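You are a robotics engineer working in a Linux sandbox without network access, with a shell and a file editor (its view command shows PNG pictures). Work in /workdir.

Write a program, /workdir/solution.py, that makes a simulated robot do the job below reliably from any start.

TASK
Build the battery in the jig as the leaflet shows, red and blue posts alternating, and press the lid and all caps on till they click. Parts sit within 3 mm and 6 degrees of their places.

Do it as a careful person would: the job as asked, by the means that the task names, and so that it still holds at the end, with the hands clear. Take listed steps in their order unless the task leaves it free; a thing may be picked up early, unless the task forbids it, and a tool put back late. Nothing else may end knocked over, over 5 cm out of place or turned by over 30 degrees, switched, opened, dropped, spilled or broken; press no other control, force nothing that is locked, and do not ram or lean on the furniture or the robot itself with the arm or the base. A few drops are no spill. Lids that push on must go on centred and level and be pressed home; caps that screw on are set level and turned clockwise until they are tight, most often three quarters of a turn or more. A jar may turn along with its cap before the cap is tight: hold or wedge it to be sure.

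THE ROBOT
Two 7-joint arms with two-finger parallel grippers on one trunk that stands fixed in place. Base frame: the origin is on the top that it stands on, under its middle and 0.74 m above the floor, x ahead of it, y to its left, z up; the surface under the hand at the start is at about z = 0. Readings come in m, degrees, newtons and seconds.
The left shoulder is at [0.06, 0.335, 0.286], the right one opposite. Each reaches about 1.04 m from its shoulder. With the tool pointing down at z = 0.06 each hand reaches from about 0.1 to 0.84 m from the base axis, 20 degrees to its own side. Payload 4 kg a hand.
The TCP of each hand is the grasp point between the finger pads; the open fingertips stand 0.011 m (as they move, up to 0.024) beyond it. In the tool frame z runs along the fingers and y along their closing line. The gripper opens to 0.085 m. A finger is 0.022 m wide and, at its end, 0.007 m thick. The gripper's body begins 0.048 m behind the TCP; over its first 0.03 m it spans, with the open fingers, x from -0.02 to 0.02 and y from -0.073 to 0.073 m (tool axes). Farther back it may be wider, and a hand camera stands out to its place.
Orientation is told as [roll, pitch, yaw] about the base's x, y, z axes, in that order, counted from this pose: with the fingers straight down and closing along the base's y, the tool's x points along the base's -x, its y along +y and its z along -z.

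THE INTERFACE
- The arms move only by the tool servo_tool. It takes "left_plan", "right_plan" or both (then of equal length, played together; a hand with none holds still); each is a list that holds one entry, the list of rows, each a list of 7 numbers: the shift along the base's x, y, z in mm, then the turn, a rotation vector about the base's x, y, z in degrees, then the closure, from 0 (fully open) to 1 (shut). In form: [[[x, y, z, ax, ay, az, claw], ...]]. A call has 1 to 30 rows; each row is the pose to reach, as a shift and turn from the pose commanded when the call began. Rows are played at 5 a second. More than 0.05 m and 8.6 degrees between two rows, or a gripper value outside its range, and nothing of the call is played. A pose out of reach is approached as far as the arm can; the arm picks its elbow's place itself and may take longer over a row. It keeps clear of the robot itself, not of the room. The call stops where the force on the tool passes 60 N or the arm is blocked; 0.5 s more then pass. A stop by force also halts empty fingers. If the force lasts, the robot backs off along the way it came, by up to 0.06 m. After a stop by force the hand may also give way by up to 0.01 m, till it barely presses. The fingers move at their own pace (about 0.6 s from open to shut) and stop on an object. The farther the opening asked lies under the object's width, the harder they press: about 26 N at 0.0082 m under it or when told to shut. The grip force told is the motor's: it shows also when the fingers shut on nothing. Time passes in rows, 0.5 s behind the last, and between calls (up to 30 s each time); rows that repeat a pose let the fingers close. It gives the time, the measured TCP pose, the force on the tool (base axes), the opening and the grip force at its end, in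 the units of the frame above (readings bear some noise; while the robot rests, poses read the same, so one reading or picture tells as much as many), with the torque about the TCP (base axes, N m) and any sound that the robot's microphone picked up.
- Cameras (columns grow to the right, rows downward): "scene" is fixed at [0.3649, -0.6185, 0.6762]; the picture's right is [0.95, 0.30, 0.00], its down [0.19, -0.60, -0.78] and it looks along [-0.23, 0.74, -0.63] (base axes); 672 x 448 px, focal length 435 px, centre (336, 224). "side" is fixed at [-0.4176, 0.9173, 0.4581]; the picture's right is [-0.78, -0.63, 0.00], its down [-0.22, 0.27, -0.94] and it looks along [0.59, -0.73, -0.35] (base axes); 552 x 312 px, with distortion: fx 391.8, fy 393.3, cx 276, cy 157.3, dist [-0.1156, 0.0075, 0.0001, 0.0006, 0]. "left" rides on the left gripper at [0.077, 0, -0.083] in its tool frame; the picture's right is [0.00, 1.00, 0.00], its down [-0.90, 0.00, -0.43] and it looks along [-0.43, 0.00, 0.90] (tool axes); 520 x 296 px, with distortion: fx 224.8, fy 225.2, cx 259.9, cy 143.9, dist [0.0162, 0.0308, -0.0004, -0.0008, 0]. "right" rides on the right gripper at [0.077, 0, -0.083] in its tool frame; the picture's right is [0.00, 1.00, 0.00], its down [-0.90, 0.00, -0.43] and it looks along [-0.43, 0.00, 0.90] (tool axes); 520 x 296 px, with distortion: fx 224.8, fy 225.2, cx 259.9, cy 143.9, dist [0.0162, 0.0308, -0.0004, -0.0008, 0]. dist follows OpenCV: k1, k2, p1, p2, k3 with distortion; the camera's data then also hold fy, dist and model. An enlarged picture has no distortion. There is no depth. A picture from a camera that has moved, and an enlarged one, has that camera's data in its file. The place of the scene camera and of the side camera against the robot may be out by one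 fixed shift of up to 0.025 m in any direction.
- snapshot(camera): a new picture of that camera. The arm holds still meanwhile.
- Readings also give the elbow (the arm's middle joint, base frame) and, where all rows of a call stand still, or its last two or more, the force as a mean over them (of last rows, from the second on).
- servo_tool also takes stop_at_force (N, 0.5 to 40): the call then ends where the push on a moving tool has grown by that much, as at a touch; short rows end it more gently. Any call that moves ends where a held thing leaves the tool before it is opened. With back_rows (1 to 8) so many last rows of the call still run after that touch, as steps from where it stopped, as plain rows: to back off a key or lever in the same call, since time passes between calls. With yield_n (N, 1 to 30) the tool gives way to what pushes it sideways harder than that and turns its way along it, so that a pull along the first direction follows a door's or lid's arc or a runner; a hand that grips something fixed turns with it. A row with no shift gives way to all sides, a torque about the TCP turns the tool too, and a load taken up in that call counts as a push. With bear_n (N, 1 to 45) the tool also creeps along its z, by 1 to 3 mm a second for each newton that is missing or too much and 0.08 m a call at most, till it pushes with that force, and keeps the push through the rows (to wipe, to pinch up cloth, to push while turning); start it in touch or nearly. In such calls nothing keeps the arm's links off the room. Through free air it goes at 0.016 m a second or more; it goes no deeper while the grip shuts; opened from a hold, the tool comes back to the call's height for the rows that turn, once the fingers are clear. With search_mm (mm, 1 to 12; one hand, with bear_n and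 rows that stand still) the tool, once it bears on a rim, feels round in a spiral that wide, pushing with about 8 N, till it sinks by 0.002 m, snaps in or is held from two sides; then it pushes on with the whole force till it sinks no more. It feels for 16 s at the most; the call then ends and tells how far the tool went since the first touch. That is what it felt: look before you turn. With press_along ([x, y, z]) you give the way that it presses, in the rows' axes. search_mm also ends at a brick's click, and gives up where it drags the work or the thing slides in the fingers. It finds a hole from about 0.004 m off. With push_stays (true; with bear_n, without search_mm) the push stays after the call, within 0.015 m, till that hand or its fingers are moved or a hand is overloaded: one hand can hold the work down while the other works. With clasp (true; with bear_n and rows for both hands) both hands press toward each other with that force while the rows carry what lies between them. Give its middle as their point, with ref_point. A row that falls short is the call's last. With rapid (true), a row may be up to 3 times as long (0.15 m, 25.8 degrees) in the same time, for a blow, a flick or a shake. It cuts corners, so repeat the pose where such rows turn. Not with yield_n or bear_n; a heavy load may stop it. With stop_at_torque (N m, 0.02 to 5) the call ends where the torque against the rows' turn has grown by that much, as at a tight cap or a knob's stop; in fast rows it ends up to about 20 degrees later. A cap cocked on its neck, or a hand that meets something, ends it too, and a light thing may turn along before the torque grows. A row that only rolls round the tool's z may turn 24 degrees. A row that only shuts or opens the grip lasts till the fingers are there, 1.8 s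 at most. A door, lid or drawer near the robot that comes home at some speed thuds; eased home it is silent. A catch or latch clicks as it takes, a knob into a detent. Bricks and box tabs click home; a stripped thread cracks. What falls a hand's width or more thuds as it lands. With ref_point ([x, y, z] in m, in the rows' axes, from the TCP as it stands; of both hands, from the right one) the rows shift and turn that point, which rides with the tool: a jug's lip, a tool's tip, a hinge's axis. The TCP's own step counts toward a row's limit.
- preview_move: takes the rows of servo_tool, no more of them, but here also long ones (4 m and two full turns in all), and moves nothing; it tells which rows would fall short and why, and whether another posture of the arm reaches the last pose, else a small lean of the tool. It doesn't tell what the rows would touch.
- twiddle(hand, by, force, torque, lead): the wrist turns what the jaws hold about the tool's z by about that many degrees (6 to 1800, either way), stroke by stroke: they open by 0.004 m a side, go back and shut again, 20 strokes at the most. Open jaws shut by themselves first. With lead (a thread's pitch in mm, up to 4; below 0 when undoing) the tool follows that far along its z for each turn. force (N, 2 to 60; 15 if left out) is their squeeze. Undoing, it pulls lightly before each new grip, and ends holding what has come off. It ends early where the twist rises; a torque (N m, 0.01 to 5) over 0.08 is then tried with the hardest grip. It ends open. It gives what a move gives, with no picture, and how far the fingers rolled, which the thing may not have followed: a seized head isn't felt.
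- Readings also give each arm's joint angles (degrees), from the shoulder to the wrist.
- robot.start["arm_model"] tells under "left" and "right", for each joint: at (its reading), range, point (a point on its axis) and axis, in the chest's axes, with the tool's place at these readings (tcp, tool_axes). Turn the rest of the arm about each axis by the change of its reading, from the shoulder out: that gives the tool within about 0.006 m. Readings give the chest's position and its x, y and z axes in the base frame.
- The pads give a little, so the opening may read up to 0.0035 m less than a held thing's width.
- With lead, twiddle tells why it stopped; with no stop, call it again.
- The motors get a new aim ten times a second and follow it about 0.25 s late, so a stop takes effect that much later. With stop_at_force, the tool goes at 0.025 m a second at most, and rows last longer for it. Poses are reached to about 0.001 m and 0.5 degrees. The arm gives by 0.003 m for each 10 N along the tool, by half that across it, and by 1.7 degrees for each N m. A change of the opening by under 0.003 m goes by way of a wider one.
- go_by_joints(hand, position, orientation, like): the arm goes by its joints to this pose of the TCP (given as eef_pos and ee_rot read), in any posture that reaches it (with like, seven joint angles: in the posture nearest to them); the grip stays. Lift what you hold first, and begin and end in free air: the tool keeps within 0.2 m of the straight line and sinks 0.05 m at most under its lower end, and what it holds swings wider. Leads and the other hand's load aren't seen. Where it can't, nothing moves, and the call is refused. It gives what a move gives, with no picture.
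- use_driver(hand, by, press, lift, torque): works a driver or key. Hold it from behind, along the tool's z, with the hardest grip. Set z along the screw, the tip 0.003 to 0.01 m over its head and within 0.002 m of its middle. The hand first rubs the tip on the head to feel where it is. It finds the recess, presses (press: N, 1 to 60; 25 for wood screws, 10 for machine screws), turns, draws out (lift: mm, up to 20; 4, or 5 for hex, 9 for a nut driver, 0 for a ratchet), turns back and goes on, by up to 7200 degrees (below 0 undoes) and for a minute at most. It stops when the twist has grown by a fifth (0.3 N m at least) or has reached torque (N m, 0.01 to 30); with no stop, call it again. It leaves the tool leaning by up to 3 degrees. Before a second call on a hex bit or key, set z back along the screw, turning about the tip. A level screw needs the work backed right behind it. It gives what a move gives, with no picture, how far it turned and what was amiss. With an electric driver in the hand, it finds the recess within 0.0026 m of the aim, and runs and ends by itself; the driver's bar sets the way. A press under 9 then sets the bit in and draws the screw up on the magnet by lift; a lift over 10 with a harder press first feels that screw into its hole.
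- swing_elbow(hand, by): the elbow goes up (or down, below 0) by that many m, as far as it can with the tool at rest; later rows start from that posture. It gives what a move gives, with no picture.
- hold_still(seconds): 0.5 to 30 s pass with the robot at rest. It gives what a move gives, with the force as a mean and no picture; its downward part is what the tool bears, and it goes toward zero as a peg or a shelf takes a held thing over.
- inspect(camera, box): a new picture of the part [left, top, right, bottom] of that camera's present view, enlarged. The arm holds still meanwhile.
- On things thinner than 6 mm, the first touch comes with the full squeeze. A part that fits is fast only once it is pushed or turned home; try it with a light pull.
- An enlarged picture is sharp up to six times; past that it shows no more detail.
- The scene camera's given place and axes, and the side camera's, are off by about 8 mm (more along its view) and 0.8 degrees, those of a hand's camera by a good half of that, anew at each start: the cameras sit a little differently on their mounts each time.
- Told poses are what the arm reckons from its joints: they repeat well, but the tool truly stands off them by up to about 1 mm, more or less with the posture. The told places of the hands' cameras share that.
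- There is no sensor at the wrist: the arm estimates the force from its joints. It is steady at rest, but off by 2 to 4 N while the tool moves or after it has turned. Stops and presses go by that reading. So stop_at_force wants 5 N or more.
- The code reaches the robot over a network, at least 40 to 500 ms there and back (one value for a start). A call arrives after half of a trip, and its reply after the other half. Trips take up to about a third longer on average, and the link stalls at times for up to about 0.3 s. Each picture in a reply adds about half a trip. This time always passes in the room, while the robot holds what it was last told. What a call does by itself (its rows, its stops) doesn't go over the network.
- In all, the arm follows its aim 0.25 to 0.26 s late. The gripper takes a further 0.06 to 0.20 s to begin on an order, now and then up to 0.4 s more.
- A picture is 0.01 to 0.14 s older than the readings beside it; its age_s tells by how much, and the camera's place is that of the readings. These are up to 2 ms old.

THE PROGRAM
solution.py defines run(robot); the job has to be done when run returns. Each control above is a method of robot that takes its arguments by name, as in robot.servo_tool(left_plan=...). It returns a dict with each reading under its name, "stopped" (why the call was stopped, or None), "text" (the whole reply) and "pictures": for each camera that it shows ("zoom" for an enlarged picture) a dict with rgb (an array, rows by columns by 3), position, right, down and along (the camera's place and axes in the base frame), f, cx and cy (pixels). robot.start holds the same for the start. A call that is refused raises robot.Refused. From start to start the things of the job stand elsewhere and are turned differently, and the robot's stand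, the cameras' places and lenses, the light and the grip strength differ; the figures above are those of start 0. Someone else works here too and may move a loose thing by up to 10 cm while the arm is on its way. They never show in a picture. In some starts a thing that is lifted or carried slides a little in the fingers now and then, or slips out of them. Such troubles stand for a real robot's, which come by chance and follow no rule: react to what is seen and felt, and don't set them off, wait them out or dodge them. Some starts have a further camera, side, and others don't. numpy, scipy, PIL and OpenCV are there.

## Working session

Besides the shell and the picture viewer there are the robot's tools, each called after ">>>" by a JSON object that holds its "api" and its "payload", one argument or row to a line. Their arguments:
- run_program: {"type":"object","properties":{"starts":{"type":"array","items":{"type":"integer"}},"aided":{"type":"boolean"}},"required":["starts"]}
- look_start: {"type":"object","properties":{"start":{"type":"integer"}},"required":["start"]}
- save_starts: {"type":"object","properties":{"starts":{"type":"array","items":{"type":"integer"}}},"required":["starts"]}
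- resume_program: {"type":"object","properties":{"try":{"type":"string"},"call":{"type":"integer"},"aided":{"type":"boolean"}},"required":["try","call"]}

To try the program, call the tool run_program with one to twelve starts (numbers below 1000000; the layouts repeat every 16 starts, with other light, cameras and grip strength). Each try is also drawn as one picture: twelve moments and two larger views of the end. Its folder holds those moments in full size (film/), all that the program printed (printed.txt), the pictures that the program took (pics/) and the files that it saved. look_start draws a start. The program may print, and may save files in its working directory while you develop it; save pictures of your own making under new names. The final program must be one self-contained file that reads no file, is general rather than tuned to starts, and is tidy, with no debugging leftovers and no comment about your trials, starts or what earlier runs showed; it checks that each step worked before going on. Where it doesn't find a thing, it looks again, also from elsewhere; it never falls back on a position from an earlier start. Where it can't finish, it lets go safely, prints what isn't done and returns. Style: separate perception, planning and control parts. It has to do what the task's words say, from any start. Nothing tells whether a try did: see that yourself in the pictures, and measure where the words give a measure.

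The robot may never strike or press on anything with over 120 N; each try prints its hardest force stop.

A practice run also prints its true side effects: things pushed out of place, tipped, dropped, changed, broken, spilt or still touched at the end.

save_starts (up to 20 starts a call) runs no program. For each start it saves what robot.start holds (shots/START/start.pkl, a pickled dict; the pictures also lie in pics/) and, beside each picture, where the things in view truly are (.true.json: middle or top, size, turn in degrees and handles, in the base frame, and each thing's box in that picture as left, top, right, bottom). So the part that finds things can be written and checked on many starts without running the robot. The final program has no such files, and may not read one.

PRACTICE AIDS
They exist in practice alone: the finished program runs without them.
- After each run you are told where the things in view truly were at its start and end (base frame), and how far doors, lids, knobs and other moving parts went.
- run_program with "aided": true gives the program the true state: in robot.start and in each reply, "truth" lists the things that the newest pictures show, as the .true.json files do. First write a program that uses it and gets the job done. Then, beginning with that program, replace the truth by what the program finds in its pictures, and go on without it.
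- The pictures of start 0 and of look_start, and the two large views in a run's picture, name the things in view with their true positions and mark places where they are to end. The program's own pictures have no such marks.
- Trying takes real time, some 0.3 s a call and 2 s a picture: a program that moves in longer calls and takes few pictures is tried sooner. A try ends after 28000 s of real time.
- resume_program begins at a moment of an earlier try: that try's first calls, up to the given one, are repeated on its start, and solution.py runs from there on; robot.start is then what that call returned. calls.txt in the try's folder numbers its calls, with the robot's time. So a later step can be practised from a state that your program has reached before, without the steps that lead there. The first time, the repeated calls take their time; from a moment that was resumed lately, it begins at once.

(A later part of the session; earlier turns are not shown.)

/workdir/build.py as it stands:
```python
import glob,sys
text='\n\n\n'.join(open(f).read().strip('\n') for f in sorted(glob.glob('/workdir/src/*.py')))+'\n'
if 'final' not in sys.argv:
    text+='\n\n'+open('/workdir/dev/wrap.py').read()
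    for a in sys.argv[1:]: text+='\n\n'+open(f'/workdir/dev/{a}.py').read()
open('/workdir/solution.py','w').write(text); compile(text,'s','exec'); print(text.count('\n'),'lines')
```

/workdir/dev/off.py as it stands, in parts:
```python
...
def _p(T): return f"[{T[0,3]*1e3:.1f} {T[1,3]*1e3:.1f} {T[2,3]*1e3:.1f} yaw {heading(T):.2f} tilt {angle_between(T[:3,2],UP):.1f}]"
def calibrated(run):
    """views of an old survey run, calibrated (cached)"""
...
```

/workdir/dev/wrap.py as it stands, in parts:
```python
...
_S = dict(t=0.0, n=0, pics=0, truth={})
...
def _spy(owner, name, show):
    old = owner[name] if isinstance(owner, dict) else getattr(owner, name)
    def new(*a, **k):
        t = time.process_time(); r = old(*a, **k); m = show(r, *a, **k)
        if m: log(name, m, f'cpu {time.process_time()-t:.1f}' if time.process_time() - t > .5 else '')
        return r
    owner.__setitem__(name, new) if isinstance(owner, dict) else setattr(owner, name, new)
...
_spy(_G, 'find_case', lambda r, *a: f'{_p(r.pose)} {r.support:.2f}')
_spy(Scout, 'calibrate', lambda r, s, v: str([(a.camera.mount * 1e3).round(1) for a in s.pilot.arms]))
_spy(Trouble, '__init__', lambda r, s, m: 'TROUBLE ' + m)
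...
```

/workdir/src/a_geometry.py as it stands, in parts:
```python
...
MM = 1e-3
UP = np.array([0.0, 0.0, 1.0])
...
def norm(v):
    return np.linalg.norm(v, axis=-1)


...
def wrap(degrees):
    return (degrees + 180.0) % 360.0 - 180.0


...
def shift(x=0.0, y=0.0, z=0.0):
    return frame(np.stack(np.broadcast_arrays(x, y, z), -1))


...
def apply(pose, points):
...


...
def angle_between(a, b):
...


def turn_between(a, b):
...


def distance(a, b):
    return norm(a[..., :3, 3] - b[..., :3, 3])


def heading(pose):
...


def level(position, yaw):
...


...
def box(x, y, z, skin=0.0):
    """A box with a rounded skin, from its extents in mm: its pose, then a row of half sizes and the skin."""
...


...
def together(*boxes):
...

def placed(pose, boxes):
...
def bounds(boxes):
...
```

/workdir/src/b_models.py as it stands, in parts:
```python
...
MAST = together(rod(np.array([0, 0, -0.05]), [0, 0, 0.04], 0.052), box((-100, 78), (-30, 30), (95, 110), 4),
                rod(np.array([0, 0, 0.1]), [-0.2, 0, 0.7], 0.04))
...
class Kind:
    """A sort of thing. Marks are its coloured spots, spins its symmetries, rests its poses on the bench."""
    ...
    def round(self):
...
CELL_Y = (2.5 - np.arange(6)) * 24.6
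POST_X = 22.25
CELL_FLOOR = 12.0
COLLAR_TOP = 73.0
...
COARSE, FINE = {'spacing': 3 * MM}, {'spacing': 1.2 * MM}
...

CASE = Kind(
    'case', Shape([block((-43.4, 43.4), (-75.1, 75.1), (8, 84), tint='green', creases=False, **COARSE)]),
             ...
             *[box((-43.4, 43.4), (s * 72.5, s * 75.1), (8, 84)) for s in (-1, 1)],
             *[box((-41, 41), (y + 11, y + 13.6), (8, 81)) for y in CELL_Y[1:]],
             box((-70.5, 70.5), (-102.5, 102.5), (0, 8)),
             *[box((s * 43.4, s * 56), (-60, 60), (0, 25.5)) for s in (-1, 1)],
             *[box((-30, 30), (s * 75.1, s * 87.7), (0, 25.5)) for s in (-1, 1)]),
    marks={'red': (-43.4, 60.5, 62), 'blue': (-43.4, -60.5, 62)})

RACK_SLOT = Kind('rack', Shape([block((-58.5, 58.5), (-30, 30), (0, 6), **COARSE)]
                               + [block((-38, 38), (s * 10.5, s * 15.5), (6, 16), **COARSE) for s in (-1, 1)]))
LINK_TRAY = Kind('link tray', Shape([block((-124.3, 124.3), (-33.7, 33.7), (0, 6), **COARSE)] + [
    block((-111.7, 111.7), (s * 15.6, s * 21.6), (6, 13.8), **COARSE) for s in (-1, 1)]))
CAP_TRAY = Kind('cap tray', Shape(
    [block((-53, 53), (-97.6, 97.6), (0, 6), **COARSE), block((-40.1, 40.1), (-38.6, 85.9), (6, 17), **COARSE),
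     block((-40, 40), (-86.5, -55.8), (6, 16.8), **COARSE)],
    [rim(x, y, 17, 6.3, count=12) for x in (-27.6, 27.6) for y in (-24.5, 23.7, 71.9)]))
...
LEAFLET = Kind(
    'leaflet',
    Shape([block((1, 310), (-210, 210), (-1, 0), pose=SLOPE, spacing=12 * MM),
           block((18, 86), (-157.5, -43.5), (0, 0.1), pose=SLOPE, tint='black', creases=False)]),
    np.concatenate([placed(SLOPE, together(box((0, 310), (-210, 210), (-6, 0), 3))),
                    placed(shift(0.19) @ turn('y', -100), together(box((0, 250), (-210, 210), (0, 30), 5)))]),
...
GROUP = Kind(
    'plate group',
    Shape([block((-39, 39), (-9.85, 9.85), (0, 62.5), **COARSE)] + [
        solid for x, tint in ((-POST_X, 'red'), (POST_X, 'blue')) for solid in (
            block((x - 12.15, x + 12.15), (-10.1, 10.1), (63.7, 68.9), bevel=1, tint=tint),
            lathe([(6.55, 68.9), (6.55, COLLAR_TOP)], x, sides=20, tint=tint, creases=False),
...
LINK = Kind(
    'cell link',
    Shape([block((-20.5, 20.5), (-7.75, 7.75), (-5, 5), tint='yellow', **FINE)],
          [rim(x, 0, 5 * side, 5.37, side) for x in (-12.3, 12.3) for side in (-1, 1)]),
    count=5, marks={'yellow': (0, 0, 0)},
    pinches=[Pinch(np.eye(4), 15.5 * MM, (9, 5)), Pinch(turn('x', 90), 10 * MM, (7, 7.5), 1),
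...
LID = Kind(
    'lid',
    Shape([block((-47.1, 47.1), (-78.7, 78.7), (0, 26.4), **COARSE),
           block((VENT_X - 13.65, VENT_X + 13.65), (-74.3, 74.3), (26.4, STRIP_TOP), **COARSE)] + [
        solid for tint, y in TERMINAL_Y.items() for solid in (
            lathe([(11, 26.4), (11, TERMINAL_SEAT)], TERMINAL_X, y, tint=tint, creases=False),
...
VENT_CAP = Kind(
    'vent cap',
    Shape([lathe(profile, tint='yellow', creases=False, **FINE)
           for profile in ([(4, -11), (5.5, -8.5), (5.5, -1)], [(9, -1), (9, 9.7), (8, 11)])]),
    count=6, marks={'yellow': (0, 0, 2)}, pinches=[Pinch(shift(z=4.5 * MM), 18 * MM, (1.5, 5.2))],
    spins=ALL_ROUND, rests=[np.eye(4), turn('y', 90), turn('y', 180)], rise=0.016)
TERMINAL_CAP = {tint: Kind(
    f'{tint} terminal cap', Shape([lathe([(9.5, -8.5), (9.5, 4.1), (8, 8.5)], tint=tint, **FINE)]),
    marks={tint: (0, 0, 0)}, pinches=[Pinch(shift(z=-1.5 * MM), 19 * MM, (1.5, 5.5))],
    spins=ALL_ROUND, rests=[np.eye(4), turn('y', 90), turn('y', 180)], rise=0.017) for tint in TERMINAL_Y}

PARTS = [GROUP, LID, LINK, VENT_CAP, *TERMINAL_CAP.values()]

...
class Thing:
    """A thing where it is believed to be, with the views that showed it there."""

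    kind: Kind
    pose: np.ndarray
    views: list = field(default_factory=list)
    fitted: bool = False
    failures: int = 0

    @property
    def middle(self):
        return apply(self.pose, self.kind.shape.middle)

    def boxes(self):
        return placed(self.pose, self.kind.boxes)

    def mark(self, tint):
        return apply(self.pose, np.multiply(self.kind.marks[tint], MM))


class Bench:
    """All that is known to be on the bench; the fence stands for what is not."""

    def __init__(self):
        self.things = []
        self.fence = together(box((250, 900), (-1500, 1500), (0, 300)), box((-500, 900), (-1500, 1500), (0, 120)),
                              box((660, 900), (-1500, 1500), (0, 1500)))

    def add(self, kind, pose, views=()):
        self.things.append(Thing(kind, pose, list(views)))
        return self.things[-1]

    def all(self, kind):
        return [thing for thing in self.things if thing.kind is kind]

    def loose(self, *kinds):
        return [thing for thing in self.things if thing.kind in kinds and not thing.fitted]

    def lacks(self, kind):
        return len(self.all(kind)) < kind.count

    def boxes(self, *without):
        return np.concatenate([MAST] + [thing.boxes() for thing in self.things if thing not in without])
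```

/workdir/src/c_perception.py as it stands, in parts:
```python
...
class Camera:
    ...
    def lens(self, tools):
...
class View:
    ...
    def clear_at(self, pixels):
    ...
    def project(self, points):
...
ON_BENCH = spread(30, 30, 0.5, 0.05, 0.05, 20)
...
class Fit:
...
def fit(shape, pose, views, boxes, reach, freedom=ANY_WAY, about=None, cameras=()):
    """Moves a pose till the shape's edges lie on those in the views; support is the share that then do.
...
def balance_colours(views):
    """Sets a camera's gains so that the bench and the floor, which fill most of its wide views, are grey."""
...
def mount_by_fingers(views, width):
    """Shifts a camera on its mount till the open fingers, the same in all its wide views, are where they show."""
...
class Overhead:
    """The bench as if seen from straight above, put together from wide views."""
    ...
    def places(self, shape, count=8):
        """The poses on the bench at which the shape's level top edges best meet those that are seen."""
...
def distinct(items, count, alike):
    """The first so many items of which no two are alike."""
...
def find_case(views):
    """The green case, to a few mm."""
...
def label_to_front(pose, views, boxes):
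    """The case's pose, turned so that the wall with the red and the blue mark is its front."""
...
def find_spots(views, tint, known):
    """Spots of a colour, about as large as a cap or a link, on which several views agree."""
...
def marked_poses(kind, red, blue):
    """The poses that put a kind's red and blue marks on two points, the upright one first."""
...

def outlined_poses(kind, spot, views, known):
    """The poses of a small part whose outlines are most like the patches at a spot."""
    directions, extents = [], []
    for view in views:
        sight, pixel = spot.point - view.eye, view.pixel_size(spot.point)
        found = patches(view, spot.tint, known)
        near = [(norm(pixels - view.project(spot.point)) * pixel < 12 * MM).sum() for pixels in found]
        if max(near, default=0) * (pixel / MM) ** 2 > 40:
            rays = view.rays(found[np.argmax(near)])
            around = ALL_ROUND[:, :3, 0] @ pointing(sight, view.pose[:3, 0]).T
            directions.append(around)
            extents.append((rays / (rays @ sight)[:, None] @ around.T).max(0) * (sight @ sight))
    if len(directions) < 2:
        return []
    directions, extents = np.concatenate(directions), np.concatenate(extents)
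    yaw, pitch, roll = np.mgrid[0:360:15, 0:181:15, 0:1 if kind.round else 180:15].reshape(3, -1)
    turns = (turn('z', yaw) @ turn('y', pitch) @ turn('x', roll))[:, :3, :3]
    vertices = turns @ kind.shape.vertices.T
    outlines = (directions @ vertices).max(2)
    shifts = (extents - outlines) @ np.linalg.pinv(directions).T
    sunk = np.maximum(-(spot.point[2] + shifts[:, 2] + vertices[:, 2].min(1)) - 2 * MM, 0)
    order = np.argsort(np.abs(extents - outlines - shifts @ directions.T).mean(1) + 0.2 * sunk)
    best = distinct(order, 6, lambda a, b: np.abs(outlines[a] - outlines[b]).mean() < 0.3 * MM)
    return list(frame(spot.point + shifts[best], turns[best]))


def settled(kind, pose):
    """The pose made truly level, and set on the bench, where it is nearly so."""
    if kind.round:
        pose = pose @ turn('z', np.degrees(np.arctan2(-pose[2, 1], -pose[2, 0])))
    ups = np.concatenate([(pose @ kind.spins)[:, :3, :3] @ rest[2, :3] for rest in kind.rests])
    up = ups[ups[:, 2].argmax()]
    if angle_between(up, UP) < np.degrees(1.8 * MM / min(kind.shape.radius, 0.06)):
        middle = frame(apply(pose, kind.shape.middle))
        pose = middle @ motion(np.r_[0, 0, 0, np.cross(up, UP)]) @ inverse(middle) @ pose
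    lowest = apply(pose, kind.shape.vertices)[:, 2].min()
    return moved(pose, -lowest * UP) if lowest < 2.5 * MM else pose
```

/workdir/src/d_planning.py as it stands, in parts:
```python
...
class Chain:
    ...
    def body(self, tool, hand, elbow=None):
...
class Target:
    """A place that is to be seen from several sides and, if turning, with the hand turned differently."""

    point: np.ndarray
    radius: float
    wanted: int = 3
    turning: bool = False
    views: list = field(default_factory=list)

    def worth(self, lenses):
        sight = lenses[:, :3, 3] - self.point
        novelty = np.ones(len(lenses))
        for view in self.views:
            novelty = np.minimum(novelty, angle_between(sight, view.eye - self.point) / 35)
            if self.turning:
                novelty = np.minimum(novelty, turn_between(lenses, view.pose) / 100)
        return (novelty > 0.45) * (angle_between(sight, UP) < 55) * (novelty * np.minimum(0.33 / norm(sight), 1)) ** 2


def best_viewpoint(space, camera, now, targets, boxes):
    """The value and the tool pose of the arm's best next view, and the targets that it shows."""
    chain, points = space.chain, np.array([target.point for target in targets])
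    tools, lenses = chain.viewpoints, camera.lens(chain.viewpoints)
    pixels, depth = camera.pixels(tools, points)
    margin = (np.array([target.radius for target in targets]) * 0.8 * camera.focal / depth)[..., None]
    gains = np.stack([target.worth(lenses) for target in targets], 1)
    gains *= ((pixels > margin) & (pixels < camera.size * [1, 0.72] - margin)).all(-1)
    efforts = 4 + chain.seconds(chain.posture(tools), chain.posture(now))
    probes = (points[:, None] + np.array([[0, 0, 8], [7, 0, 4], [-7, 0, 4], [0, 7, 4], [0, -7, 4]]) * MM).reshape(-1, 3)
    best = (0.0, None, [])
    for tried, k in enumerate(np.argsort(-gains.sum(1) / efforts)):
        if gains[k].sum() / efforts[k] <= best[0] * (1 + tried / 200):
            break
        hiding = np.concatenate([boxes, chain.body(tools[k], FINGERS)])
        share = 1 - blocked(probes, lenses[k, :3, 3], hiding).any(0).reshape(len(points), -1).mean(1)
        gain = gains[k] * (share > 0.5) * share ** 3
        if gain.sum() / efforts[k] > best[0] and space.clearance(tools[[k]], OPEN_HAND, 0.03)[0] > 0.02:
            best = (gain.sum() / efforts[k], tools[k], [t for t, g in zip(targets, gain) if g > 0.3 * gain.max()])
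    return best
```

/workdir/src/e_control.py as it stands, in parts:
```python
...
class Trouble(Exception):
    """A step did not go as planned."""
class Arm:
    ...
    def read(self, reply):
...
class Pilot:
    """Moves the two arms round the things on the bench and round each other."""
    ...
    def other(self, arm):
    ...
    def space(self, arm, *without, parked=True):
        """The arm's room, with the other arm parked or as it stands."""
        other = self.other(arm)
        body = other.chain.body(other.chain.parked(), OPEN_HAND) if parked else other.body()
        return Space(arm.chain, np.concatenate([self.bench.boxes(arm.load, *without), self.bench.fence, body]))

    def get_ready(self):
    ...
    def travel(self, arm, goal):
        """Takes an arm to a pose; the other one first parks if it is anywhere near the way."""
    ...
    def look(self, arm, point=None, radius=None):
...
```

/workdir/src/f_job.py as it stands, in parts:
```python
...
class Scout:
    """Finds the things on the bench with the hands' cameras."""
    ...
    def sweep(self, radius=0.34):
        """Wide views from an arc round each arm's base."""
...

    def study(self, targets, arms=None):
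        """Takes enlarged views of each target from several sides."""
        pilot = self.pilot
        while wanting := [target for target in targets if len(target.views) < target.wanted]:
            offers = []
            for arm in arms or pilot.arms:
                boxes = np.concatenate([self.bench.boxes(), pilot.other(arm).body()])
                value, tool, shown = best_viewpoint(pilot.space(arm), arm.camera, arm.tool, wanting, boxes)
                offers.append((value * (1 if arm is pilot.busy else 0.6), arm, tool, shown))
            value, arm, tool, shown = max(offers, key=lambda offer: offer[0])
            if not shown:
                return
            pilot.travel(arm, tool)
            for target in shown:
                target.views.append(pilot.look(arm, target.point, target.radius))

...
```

View /workdir/dev/a.png

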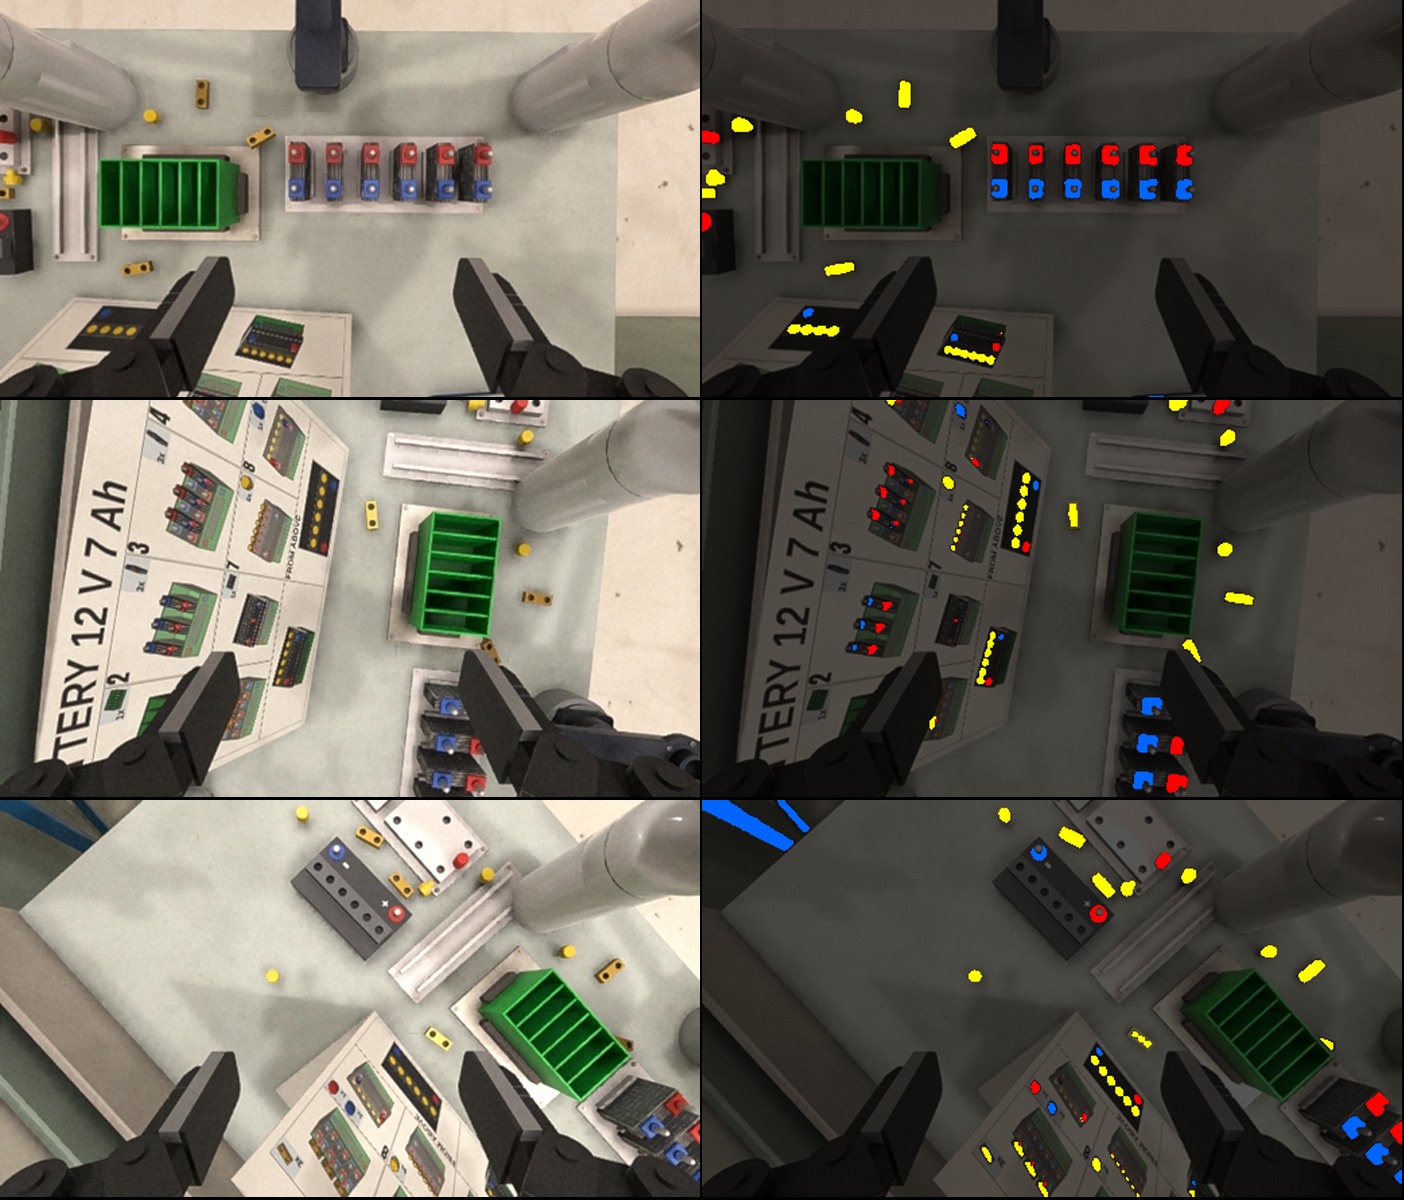

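```bash
cd /workdir && python3 - <<'E'
p='src/b_models.py'; s=open(p).read()
a=s.index("        self.fence = together("); b=s.index("    def add(self")
s=s[:a]+"\n"+s[b:]
s=s.replace('"""All that is known to be on the bench; the fence stands for what is not."""','"""All that is known to be on the bench."""')
s=s.replace('"""A thing where it is believed to be, with the views that showed it there."""','"""A thing where it is believed to be."""').replace("    views: list = field(default_factory=list)\n","")
s=s.replace("def add(self, kind, pose, views=()):","def add(self, kind, pose):").replace("Thing(kind, pose, list(views))","Thing(kind, pose)")
s+='''
    def fence(self):
        """Boxes over whatever else may stand away from the known things, and for the wall behind the leaflet."""
        if self.lacks(LEAFLET):
            return together(box((250, 900), (-1500, 1500), (0, 300)), box((-500, 900), (-1500, 1500), (0, 120)),
                            box((660, 900), (-1500, 1500), (0, 1500)))
        wall = bounds(self.all(LEAFLET)[0].boxes())[1][:, 0].max() / MM + 20
        x, y, _ = np.array([thing.middle for thing in self.things if thing.kind is not LEAFLET]).T / MM
        strips = np.arange(-1200, 1200, 100)
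        begins = np.where(np.abs(y - strips[:, None] - 50) < 270, x + 220, -500).max(1)
        return np.concatenate([box((begins, 900), (strips, strips + 100), (0, 110)),
                               [box((wall, 1200), (-1500, 1500), (0, 1500))]])
'''
open(p,'w').write(s)
p='src/e_control.py'; s=open(p).read()
s=s.replace("self.bench.fence, body","self.bench.fence(), body")
open(p,'w').write(s)
p='src/d_planning.py'; s=open(p).read()
s=s.replace('''    """A place that is to be seen from several sides and, if turning, with the hand turned differently."""''','''    """A place that is to be seen from several sides, by the camera named or by any."""''')
s=s.replace("    turning: bool = False\n","    camera: Camera = None\n")
s=s.replace('''    def worth(self, lenses):
        sight = lenses[:, :3, 3] - self.point
        novelty = np.ones(len(lenses))
''','''    def worth(self, camera, eyes):
        sight = eyes - self.point
        novelty = np.full(len(eyes), float(self.camera in (None, camera)))
''').replace('''            if self.turning:
                novelty = np.minimum(novelty, turn_between(lenses, view.pose) / 100)
''','')
s=s.replace("tools, lenses = chain.viewpoints, camera.lens(chain.viewpoints)","tools, eyes = chain.viewpoints, camera.lens(chain.viewpoints)[:, :3, 3]").replace("target.worth(lenses)","target.worth(camera, eyes)").replace("lenses[k, :3, 3]","eyes[k]")
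open(p,'w').write(s)
p='src/c_perception.py'; s=open(p).read()
s=s.replace('''def outlined_poses(''','''def find_marked(kind, views, known, boxes):
    """The fits of the things of a kind that have a red and a blue mark, the best first."""
    fits = []
    for red, blue in itertools.product(*[find_spots(views, tint, known) for tint in ('red', 'blue')]):
        if poses := marked_poses(kind, red.point, blue.point):
            near = [view for view in views if view.clear_at(view.project((red.point + blue.point) / 2))]
            if kind is not LEAFLET:
                fits.append(best_fit(kind.shape, poses, near or views, boxes, 6 * MM))
            elif abs(red.point[2] + blue.point[2] - 2 * kind.marks['red'][2] * MM) < 0.025:
                pose = level(poses[0][:3, 3] * [1, 1, 0], heading(poses[0]))
                fits.append(fit(kind.shape, pose, views, boxes, 8 * MM, ON_BENCH))
    fits = sorted((found for found in fits if found.support > 0.66), key=lambda found: -found.support)
    return distinct(fits, kind.count, lambda a, b: distance(a.pose, b.pose) < 0.015)


def outlined_poses(''')
s=s.replace('''def settled(''','''def find_small(kinds, spot, views, known, boxes):
    """The kind of small part that fits the views of a spot best, and its fit."""
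    return max(((kind, fit(kind.shape, pose, views, boxes, 2 * MM))
                for kind in kinds for pose in outlined_poses(kind, spot, views, known)),
               key=lambda found: found[1].support, default=(None, Fit(None, 0.0)))


def settled(''')
open(p,'w').write(s)
p='src/f_job.py'; s=open(p).read()
a=s.index("    def study(")
s=s[:a]+'''    def study(self, targets):
        """Takes enlarged views of each target from several sides."""
        pilot = self.pilot
        while wanting := [target for target in targets if len(target.views) < target.wanted]:
            offers = []
            for arm in pilot.arms:
                boxes = np.concatenate([self.bench.boxes(), pilot.other(arm).body()])
                value, tool, shown = best_viewpoint(pilot.space(arm), arm.camera, arm.tool, wanting, boxes)
                offers.append((value * (1 if arm is pilot.busy else 0.3), arm, tool, shown))
            value, arm, tool, shown = max(offers, key=lambda offer: offer[0])
            if not shown:
                return
            pilot.travel(arm, tool)
            for target in shown:
                target.views.append(pilot.look(arm, target.point, target.radius))

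    def calibrate(self, case, views):
        """Finds where the case is and, from that, how the cameras are turned on their mounts."""
        for reach in (8 * MM, 3 * MM):
            pose = level(case.pose[:3, 3] * [1, 1, 0], heading(case.pose))
            found = fit(CASE.shape, pose, views, np.concatenate([MAST, placed(pose, JIG)]), reach, ON_BENCH,
                        cameras=[arm.camera for arm in self.pilot.arms])
            case.pose = found.pose
        if found.support < 0.6:
            raise Trouble('the cameras do not agree on the case')

    def survey(self):
        """Finds the fixtures and the parts."""
        bench, views = self.bench, self.sweep()
        for arm in self.pilot.arms:
            own = [view for view in views if view.camera is arm.camera]
            balance_colours(own)
            if mount_by_fingers(own, arm.width) < 0.6:
                raise Trouble(f'the {arm.side} camera does not see its fingers')
        case = bench.add(CASE, find_case(views).pose)
        self.calibrate(case, views)
        self.add_marked(views)
        for group in bench.all(GROUP):
            if group.pose[2, 3] > 3 * MM and angle_between(group.pose[:3, 2], UP) < 10:
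                bench.add(RACK_SLOT, level(group.pose[:3, 3] * [1, 1, 0], heading(group.pose)))
        for kind in (LINK_TRAY, CAP_TRAY):
            found = best_fit(kind.shape, Overhead(views).places(kind.shape), views, bench.boxes(), 6 * MM,
                             freedom=ON_BENCH)
            if found.support > 0.6:
                bench.add(kind, found.pose)
        rims = [Target(apply(case.pose, [0, 0, 0.08]), 0.1, camera=arm.camera) for arm in self.pilot.arms]
        spots = self.study_spots(views, rims)
        views += [view for target in rims for view in target.views]
        self.calibrate(case, views)
        case.pose = label_to_front(case.pose, views, MAST)
        self.add_small(spots)

    def add_marked(self, views):
        bench = self.bench
        for kind in filter(bench.lacks, (LEAFLET, GROUP, LID)):
            for found in find_marked(kind, views, bench.things, bench.boxes()):
                if bench.lacks(kind):
                    bench.add(kind, settled(kind, found.pose))

    def study_spots(self, views, more=()):
        """Takes close views of the spots that may be lacking small parts."""
        bench, spots = self.bench, []
        for tint in ('yellow', 'red', 'blue'):
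            lacking = sum(kind.count - len(bench.all(kind)) for kind in SMALL_PARTS if tint in kind.marks)
            spots += [spot for spot in find_spots(views, tint, bench.things)
                      if norm(spot.point - bench.all(CASE)[0].middle) < 0.85][:lacking]
        targets = [Target(spot.point, 0.035) for spot in spots]
        self.study(targets + list(more))
        return [(spot, target.views) for spot, target in zip(spots, targets)]

    def add_small(self, spots):
        bench = self.bench
        for spot, views in spots:
            kinds = [kind for kind in SMALL_PARTS if spot.tint in kind.marks]
            kind, found = find_small(kinds, spot, views, bench.things, bench.boxes())
            if found.support > 0.6 and bench.lacks(kind):
                bench.add(kind, settled(kind, found.pose))


def run(robot):
    bench = Bench()
    pilot = Pilot(robot, bench)
    scout = Scout(pilot, bench)
    pilot.get_ready()
    scout.survey()
'''
open(p,'w').write(s)
p='src/b_models.py'; s=open(p).read()
s=s.replace("PARTS = [GROUP, LID, LINK, VENT_CAP, *TERMINAL_CAP.values()]","SMALL_PARTS = [LINK, VENT_CAP, *TERMINAL_CAP.values()]\nPARTS = [GROUP, LID, *SMALL_PARTS]")
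s=s.replace("""for y in CELL_Y[1:]],
             box((-70.5, 70.5), (-102.5, 102.5), (0, 8)),
             *[box((s * 43.4, s * 56), (-60, 60), (0, 25.5)) for s in (-1, 1)],
             *[box((-30, 30), (s * 75.1, s * 87.7), (0, 25.5)) for s in (-1, 1)]),""","for y in CELL_Y[1:]], *JIG),")
s=s.replace("CASE = Kind(","""JIG = together(box((-70.5, 70.5), (-102.5, 102.5), (0, 8)),
               *[box((s * 43.4, s * 56), (-60, 60), (0, 25.5)) for s in (-1, 1)],
               *[box((-30, 30), (s * 75.1, s * 87.7), (0, 25.5)) for s in (-1, 1)])

CASE = Kind(""",1)
open(p,'w').write(s)
p='dev/wrap.py'; s=open(p).read()
s=s.replace("_spy(Scout, 'calibrate', lambda r, s, v: str([(a.camera.mount * 1e3).round(1) for a in s.pilot.arms]))","""_spy(Scout, 'calibrate', lambda r, s, c, v: str([(a.camera.mount * 1e3).round(2) for a in s.pilot.arms]))
_spy(_G, 'find_marked', lambda r, k, *a: f'{k.name} {[round(float(f.support), 2) for f in r]}')
_spy(_G, 'find_small', lambda r, k, spot, views, *a: f'{spot.tint} {np.rint(spot.point * 1e3)} views {[v.n for v in views]} ' + (f'{r[0].name} {_p(r[1].pose)} {r[1].support:.2f}' if r[0] else 'none'))
def _tag(v, *a): v.n = _S['n']
_spy(Pilot, 'look', _tag)
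def _peek(r, s, arm, goal):
    if 'truth' in s.robot.start: s.robot.snapshot(camera=arm.side)
_spy(Pilot, 'travel', _peek)""")
open(p,'w').write(s)
E
cat > dev/t2.py <<'E'
exec(open('/workdir/dev/off.py').read())
_bf=best_fit
def best_fit(*a,**k):
    r=_bf(*a,**k); print('     ',_p(r.pose),round(r.support,2)); return r
for st in (7,13):
    vs,pilot,bench=calibrated(f'011_start{st}')
    W=[v for v in vs if v.wide]; t=time.time()
    Scout(pilot,bench).add_marked(W); print(time.time()-t)
    for t in bench.things: print(t.kind.name,_p(t.pose))
    print(bench.fence().shape)
E
python3 dev/t2.py; python3 build.py
```

```text
      [170.7 115.9 8.8 yaw 0.11 tilt 0.6] 0.92
      [170.8 211.7 8.3 yaw 0.14 tilt 0.7] 0.91
      [170.8 -29.8 7.2 yaw -0.11 tilt 1.0] 0.88
      [170.7 67.5 8.2 yaw 0.17 tilt 0.4] 0.91
      [170.9 19.1 8.2 yaw 0.24 tilt 0.5] 0.89
      [170.8 164.3 9.0 yaw 0.03 tilt 1.0] 0.91
      [275.4 -521.0 -0.1 yaw 2.16 tilt 0.4] 0.97
10.562150478363037
case [200.0 -199.3 0.4 yaw -0.04 tilt 0.0]
leaflet [366.9 -165.6 -0.4 yaw -3.11 tilt 0.0]
plate group [170.5 115.5 8.7 yaw 0.11 tilt 0.0]
plate group [170.4 211.4 8.3 yaw 0.15 tilt 0.0]
plate group [170.4 67.4 8.1 yaw 0.17 tilt 0.0]
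plate group [170.5 163.6 9.0 yaw 0.03 tilt 0.0]
plate group [170.5 19.1 8.2 yaw 0.23 tilt 0.0]
plate group [170.5 -29.2 7.2 yaw -0.12 tilt 0.0]
lid [275.2 -521.0 0.0 yaw 2.16 tilt 0.0]
(25, 5, 4)
      [170.0 70.4 7.5 yaw 0.15 tilt 0.4] 0.89
      [169.9 118.2 7.9 yaw 0.08 tilt 0.4] 0.9
      [169.8 309.6 8.7 yaw -0.23 tilt 0.4] 0.91
      [169.9 214.7 8.9 yaw -0.17 tilt 0.7] 0.91
      [169.9 167.6 8.8 yaw 0.13 tilt 1.3] 0.92
      [169.7 261.4 8.9 yaw 0.27 tilt 0.4] 0.92
      [392.8 -448.6 0.0 yaw 109.30 tilt 0.3] 0.96
10.860037565231323
case [199.5 -100.8 0.3 yaw -0.04 tilt 0.0]
leaflet [396.5 -108.7 -0.4 yaw -12.46 tilt 0.0]
plate group [169.5 261.6 8.9 yaw 0.27 tilt 0.0]
plate group [169.6 166.6 8.8 yaw 0.13 tilt 0.0]
plate group [169.5 309.6 8.7 yaw -0.23 tilt 0.0]
plate group [169.5 214.3 8.9 yaw -0.16 tilt 0.0]
plate group [169.6 118.2 7.9 yaw 0.08 tilt 0.0]
plate group [169.8 70.3 7.5 yaw 0.15 tilt 0.0]
lid [392.9 -448.5 0.0 yaw 109.30 tilt 0.0]
(25, 5, 4)
1451 lines
```

```bash
cd /workdir && python3 - <<'E'
p='src/f_job.py'; s=open(p).read()
s=s.replace("""                bench.add(RACK_SLOT, level(group.pose[:3, 3] * [1, 1, 0], heading(group.pose)))
""","""                slot = bench.add(RACK_SLOT, level(group.pose[:3, 3] * [1, 1, 0], heading(group.pose)))
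                group.pose = slot.pose @ shift(z=RACK_FLOOR * MM)
""")
open(p,'w').write(s)
p='src/b_models.py'; s=open(p).read()
s=s.replace("CELL_FLOOR = 12.0","RACK_FLOOR, CELL_FLOOR = 6.0, 12.0").replace("(-30, 30), (0, 6), **COARSE)]","(-30, 30), (0, RACK_FLOOR), **COARSE)]")
open(p,'w').write(s)
E
python3 build.py
```

```text
1452 lines
```

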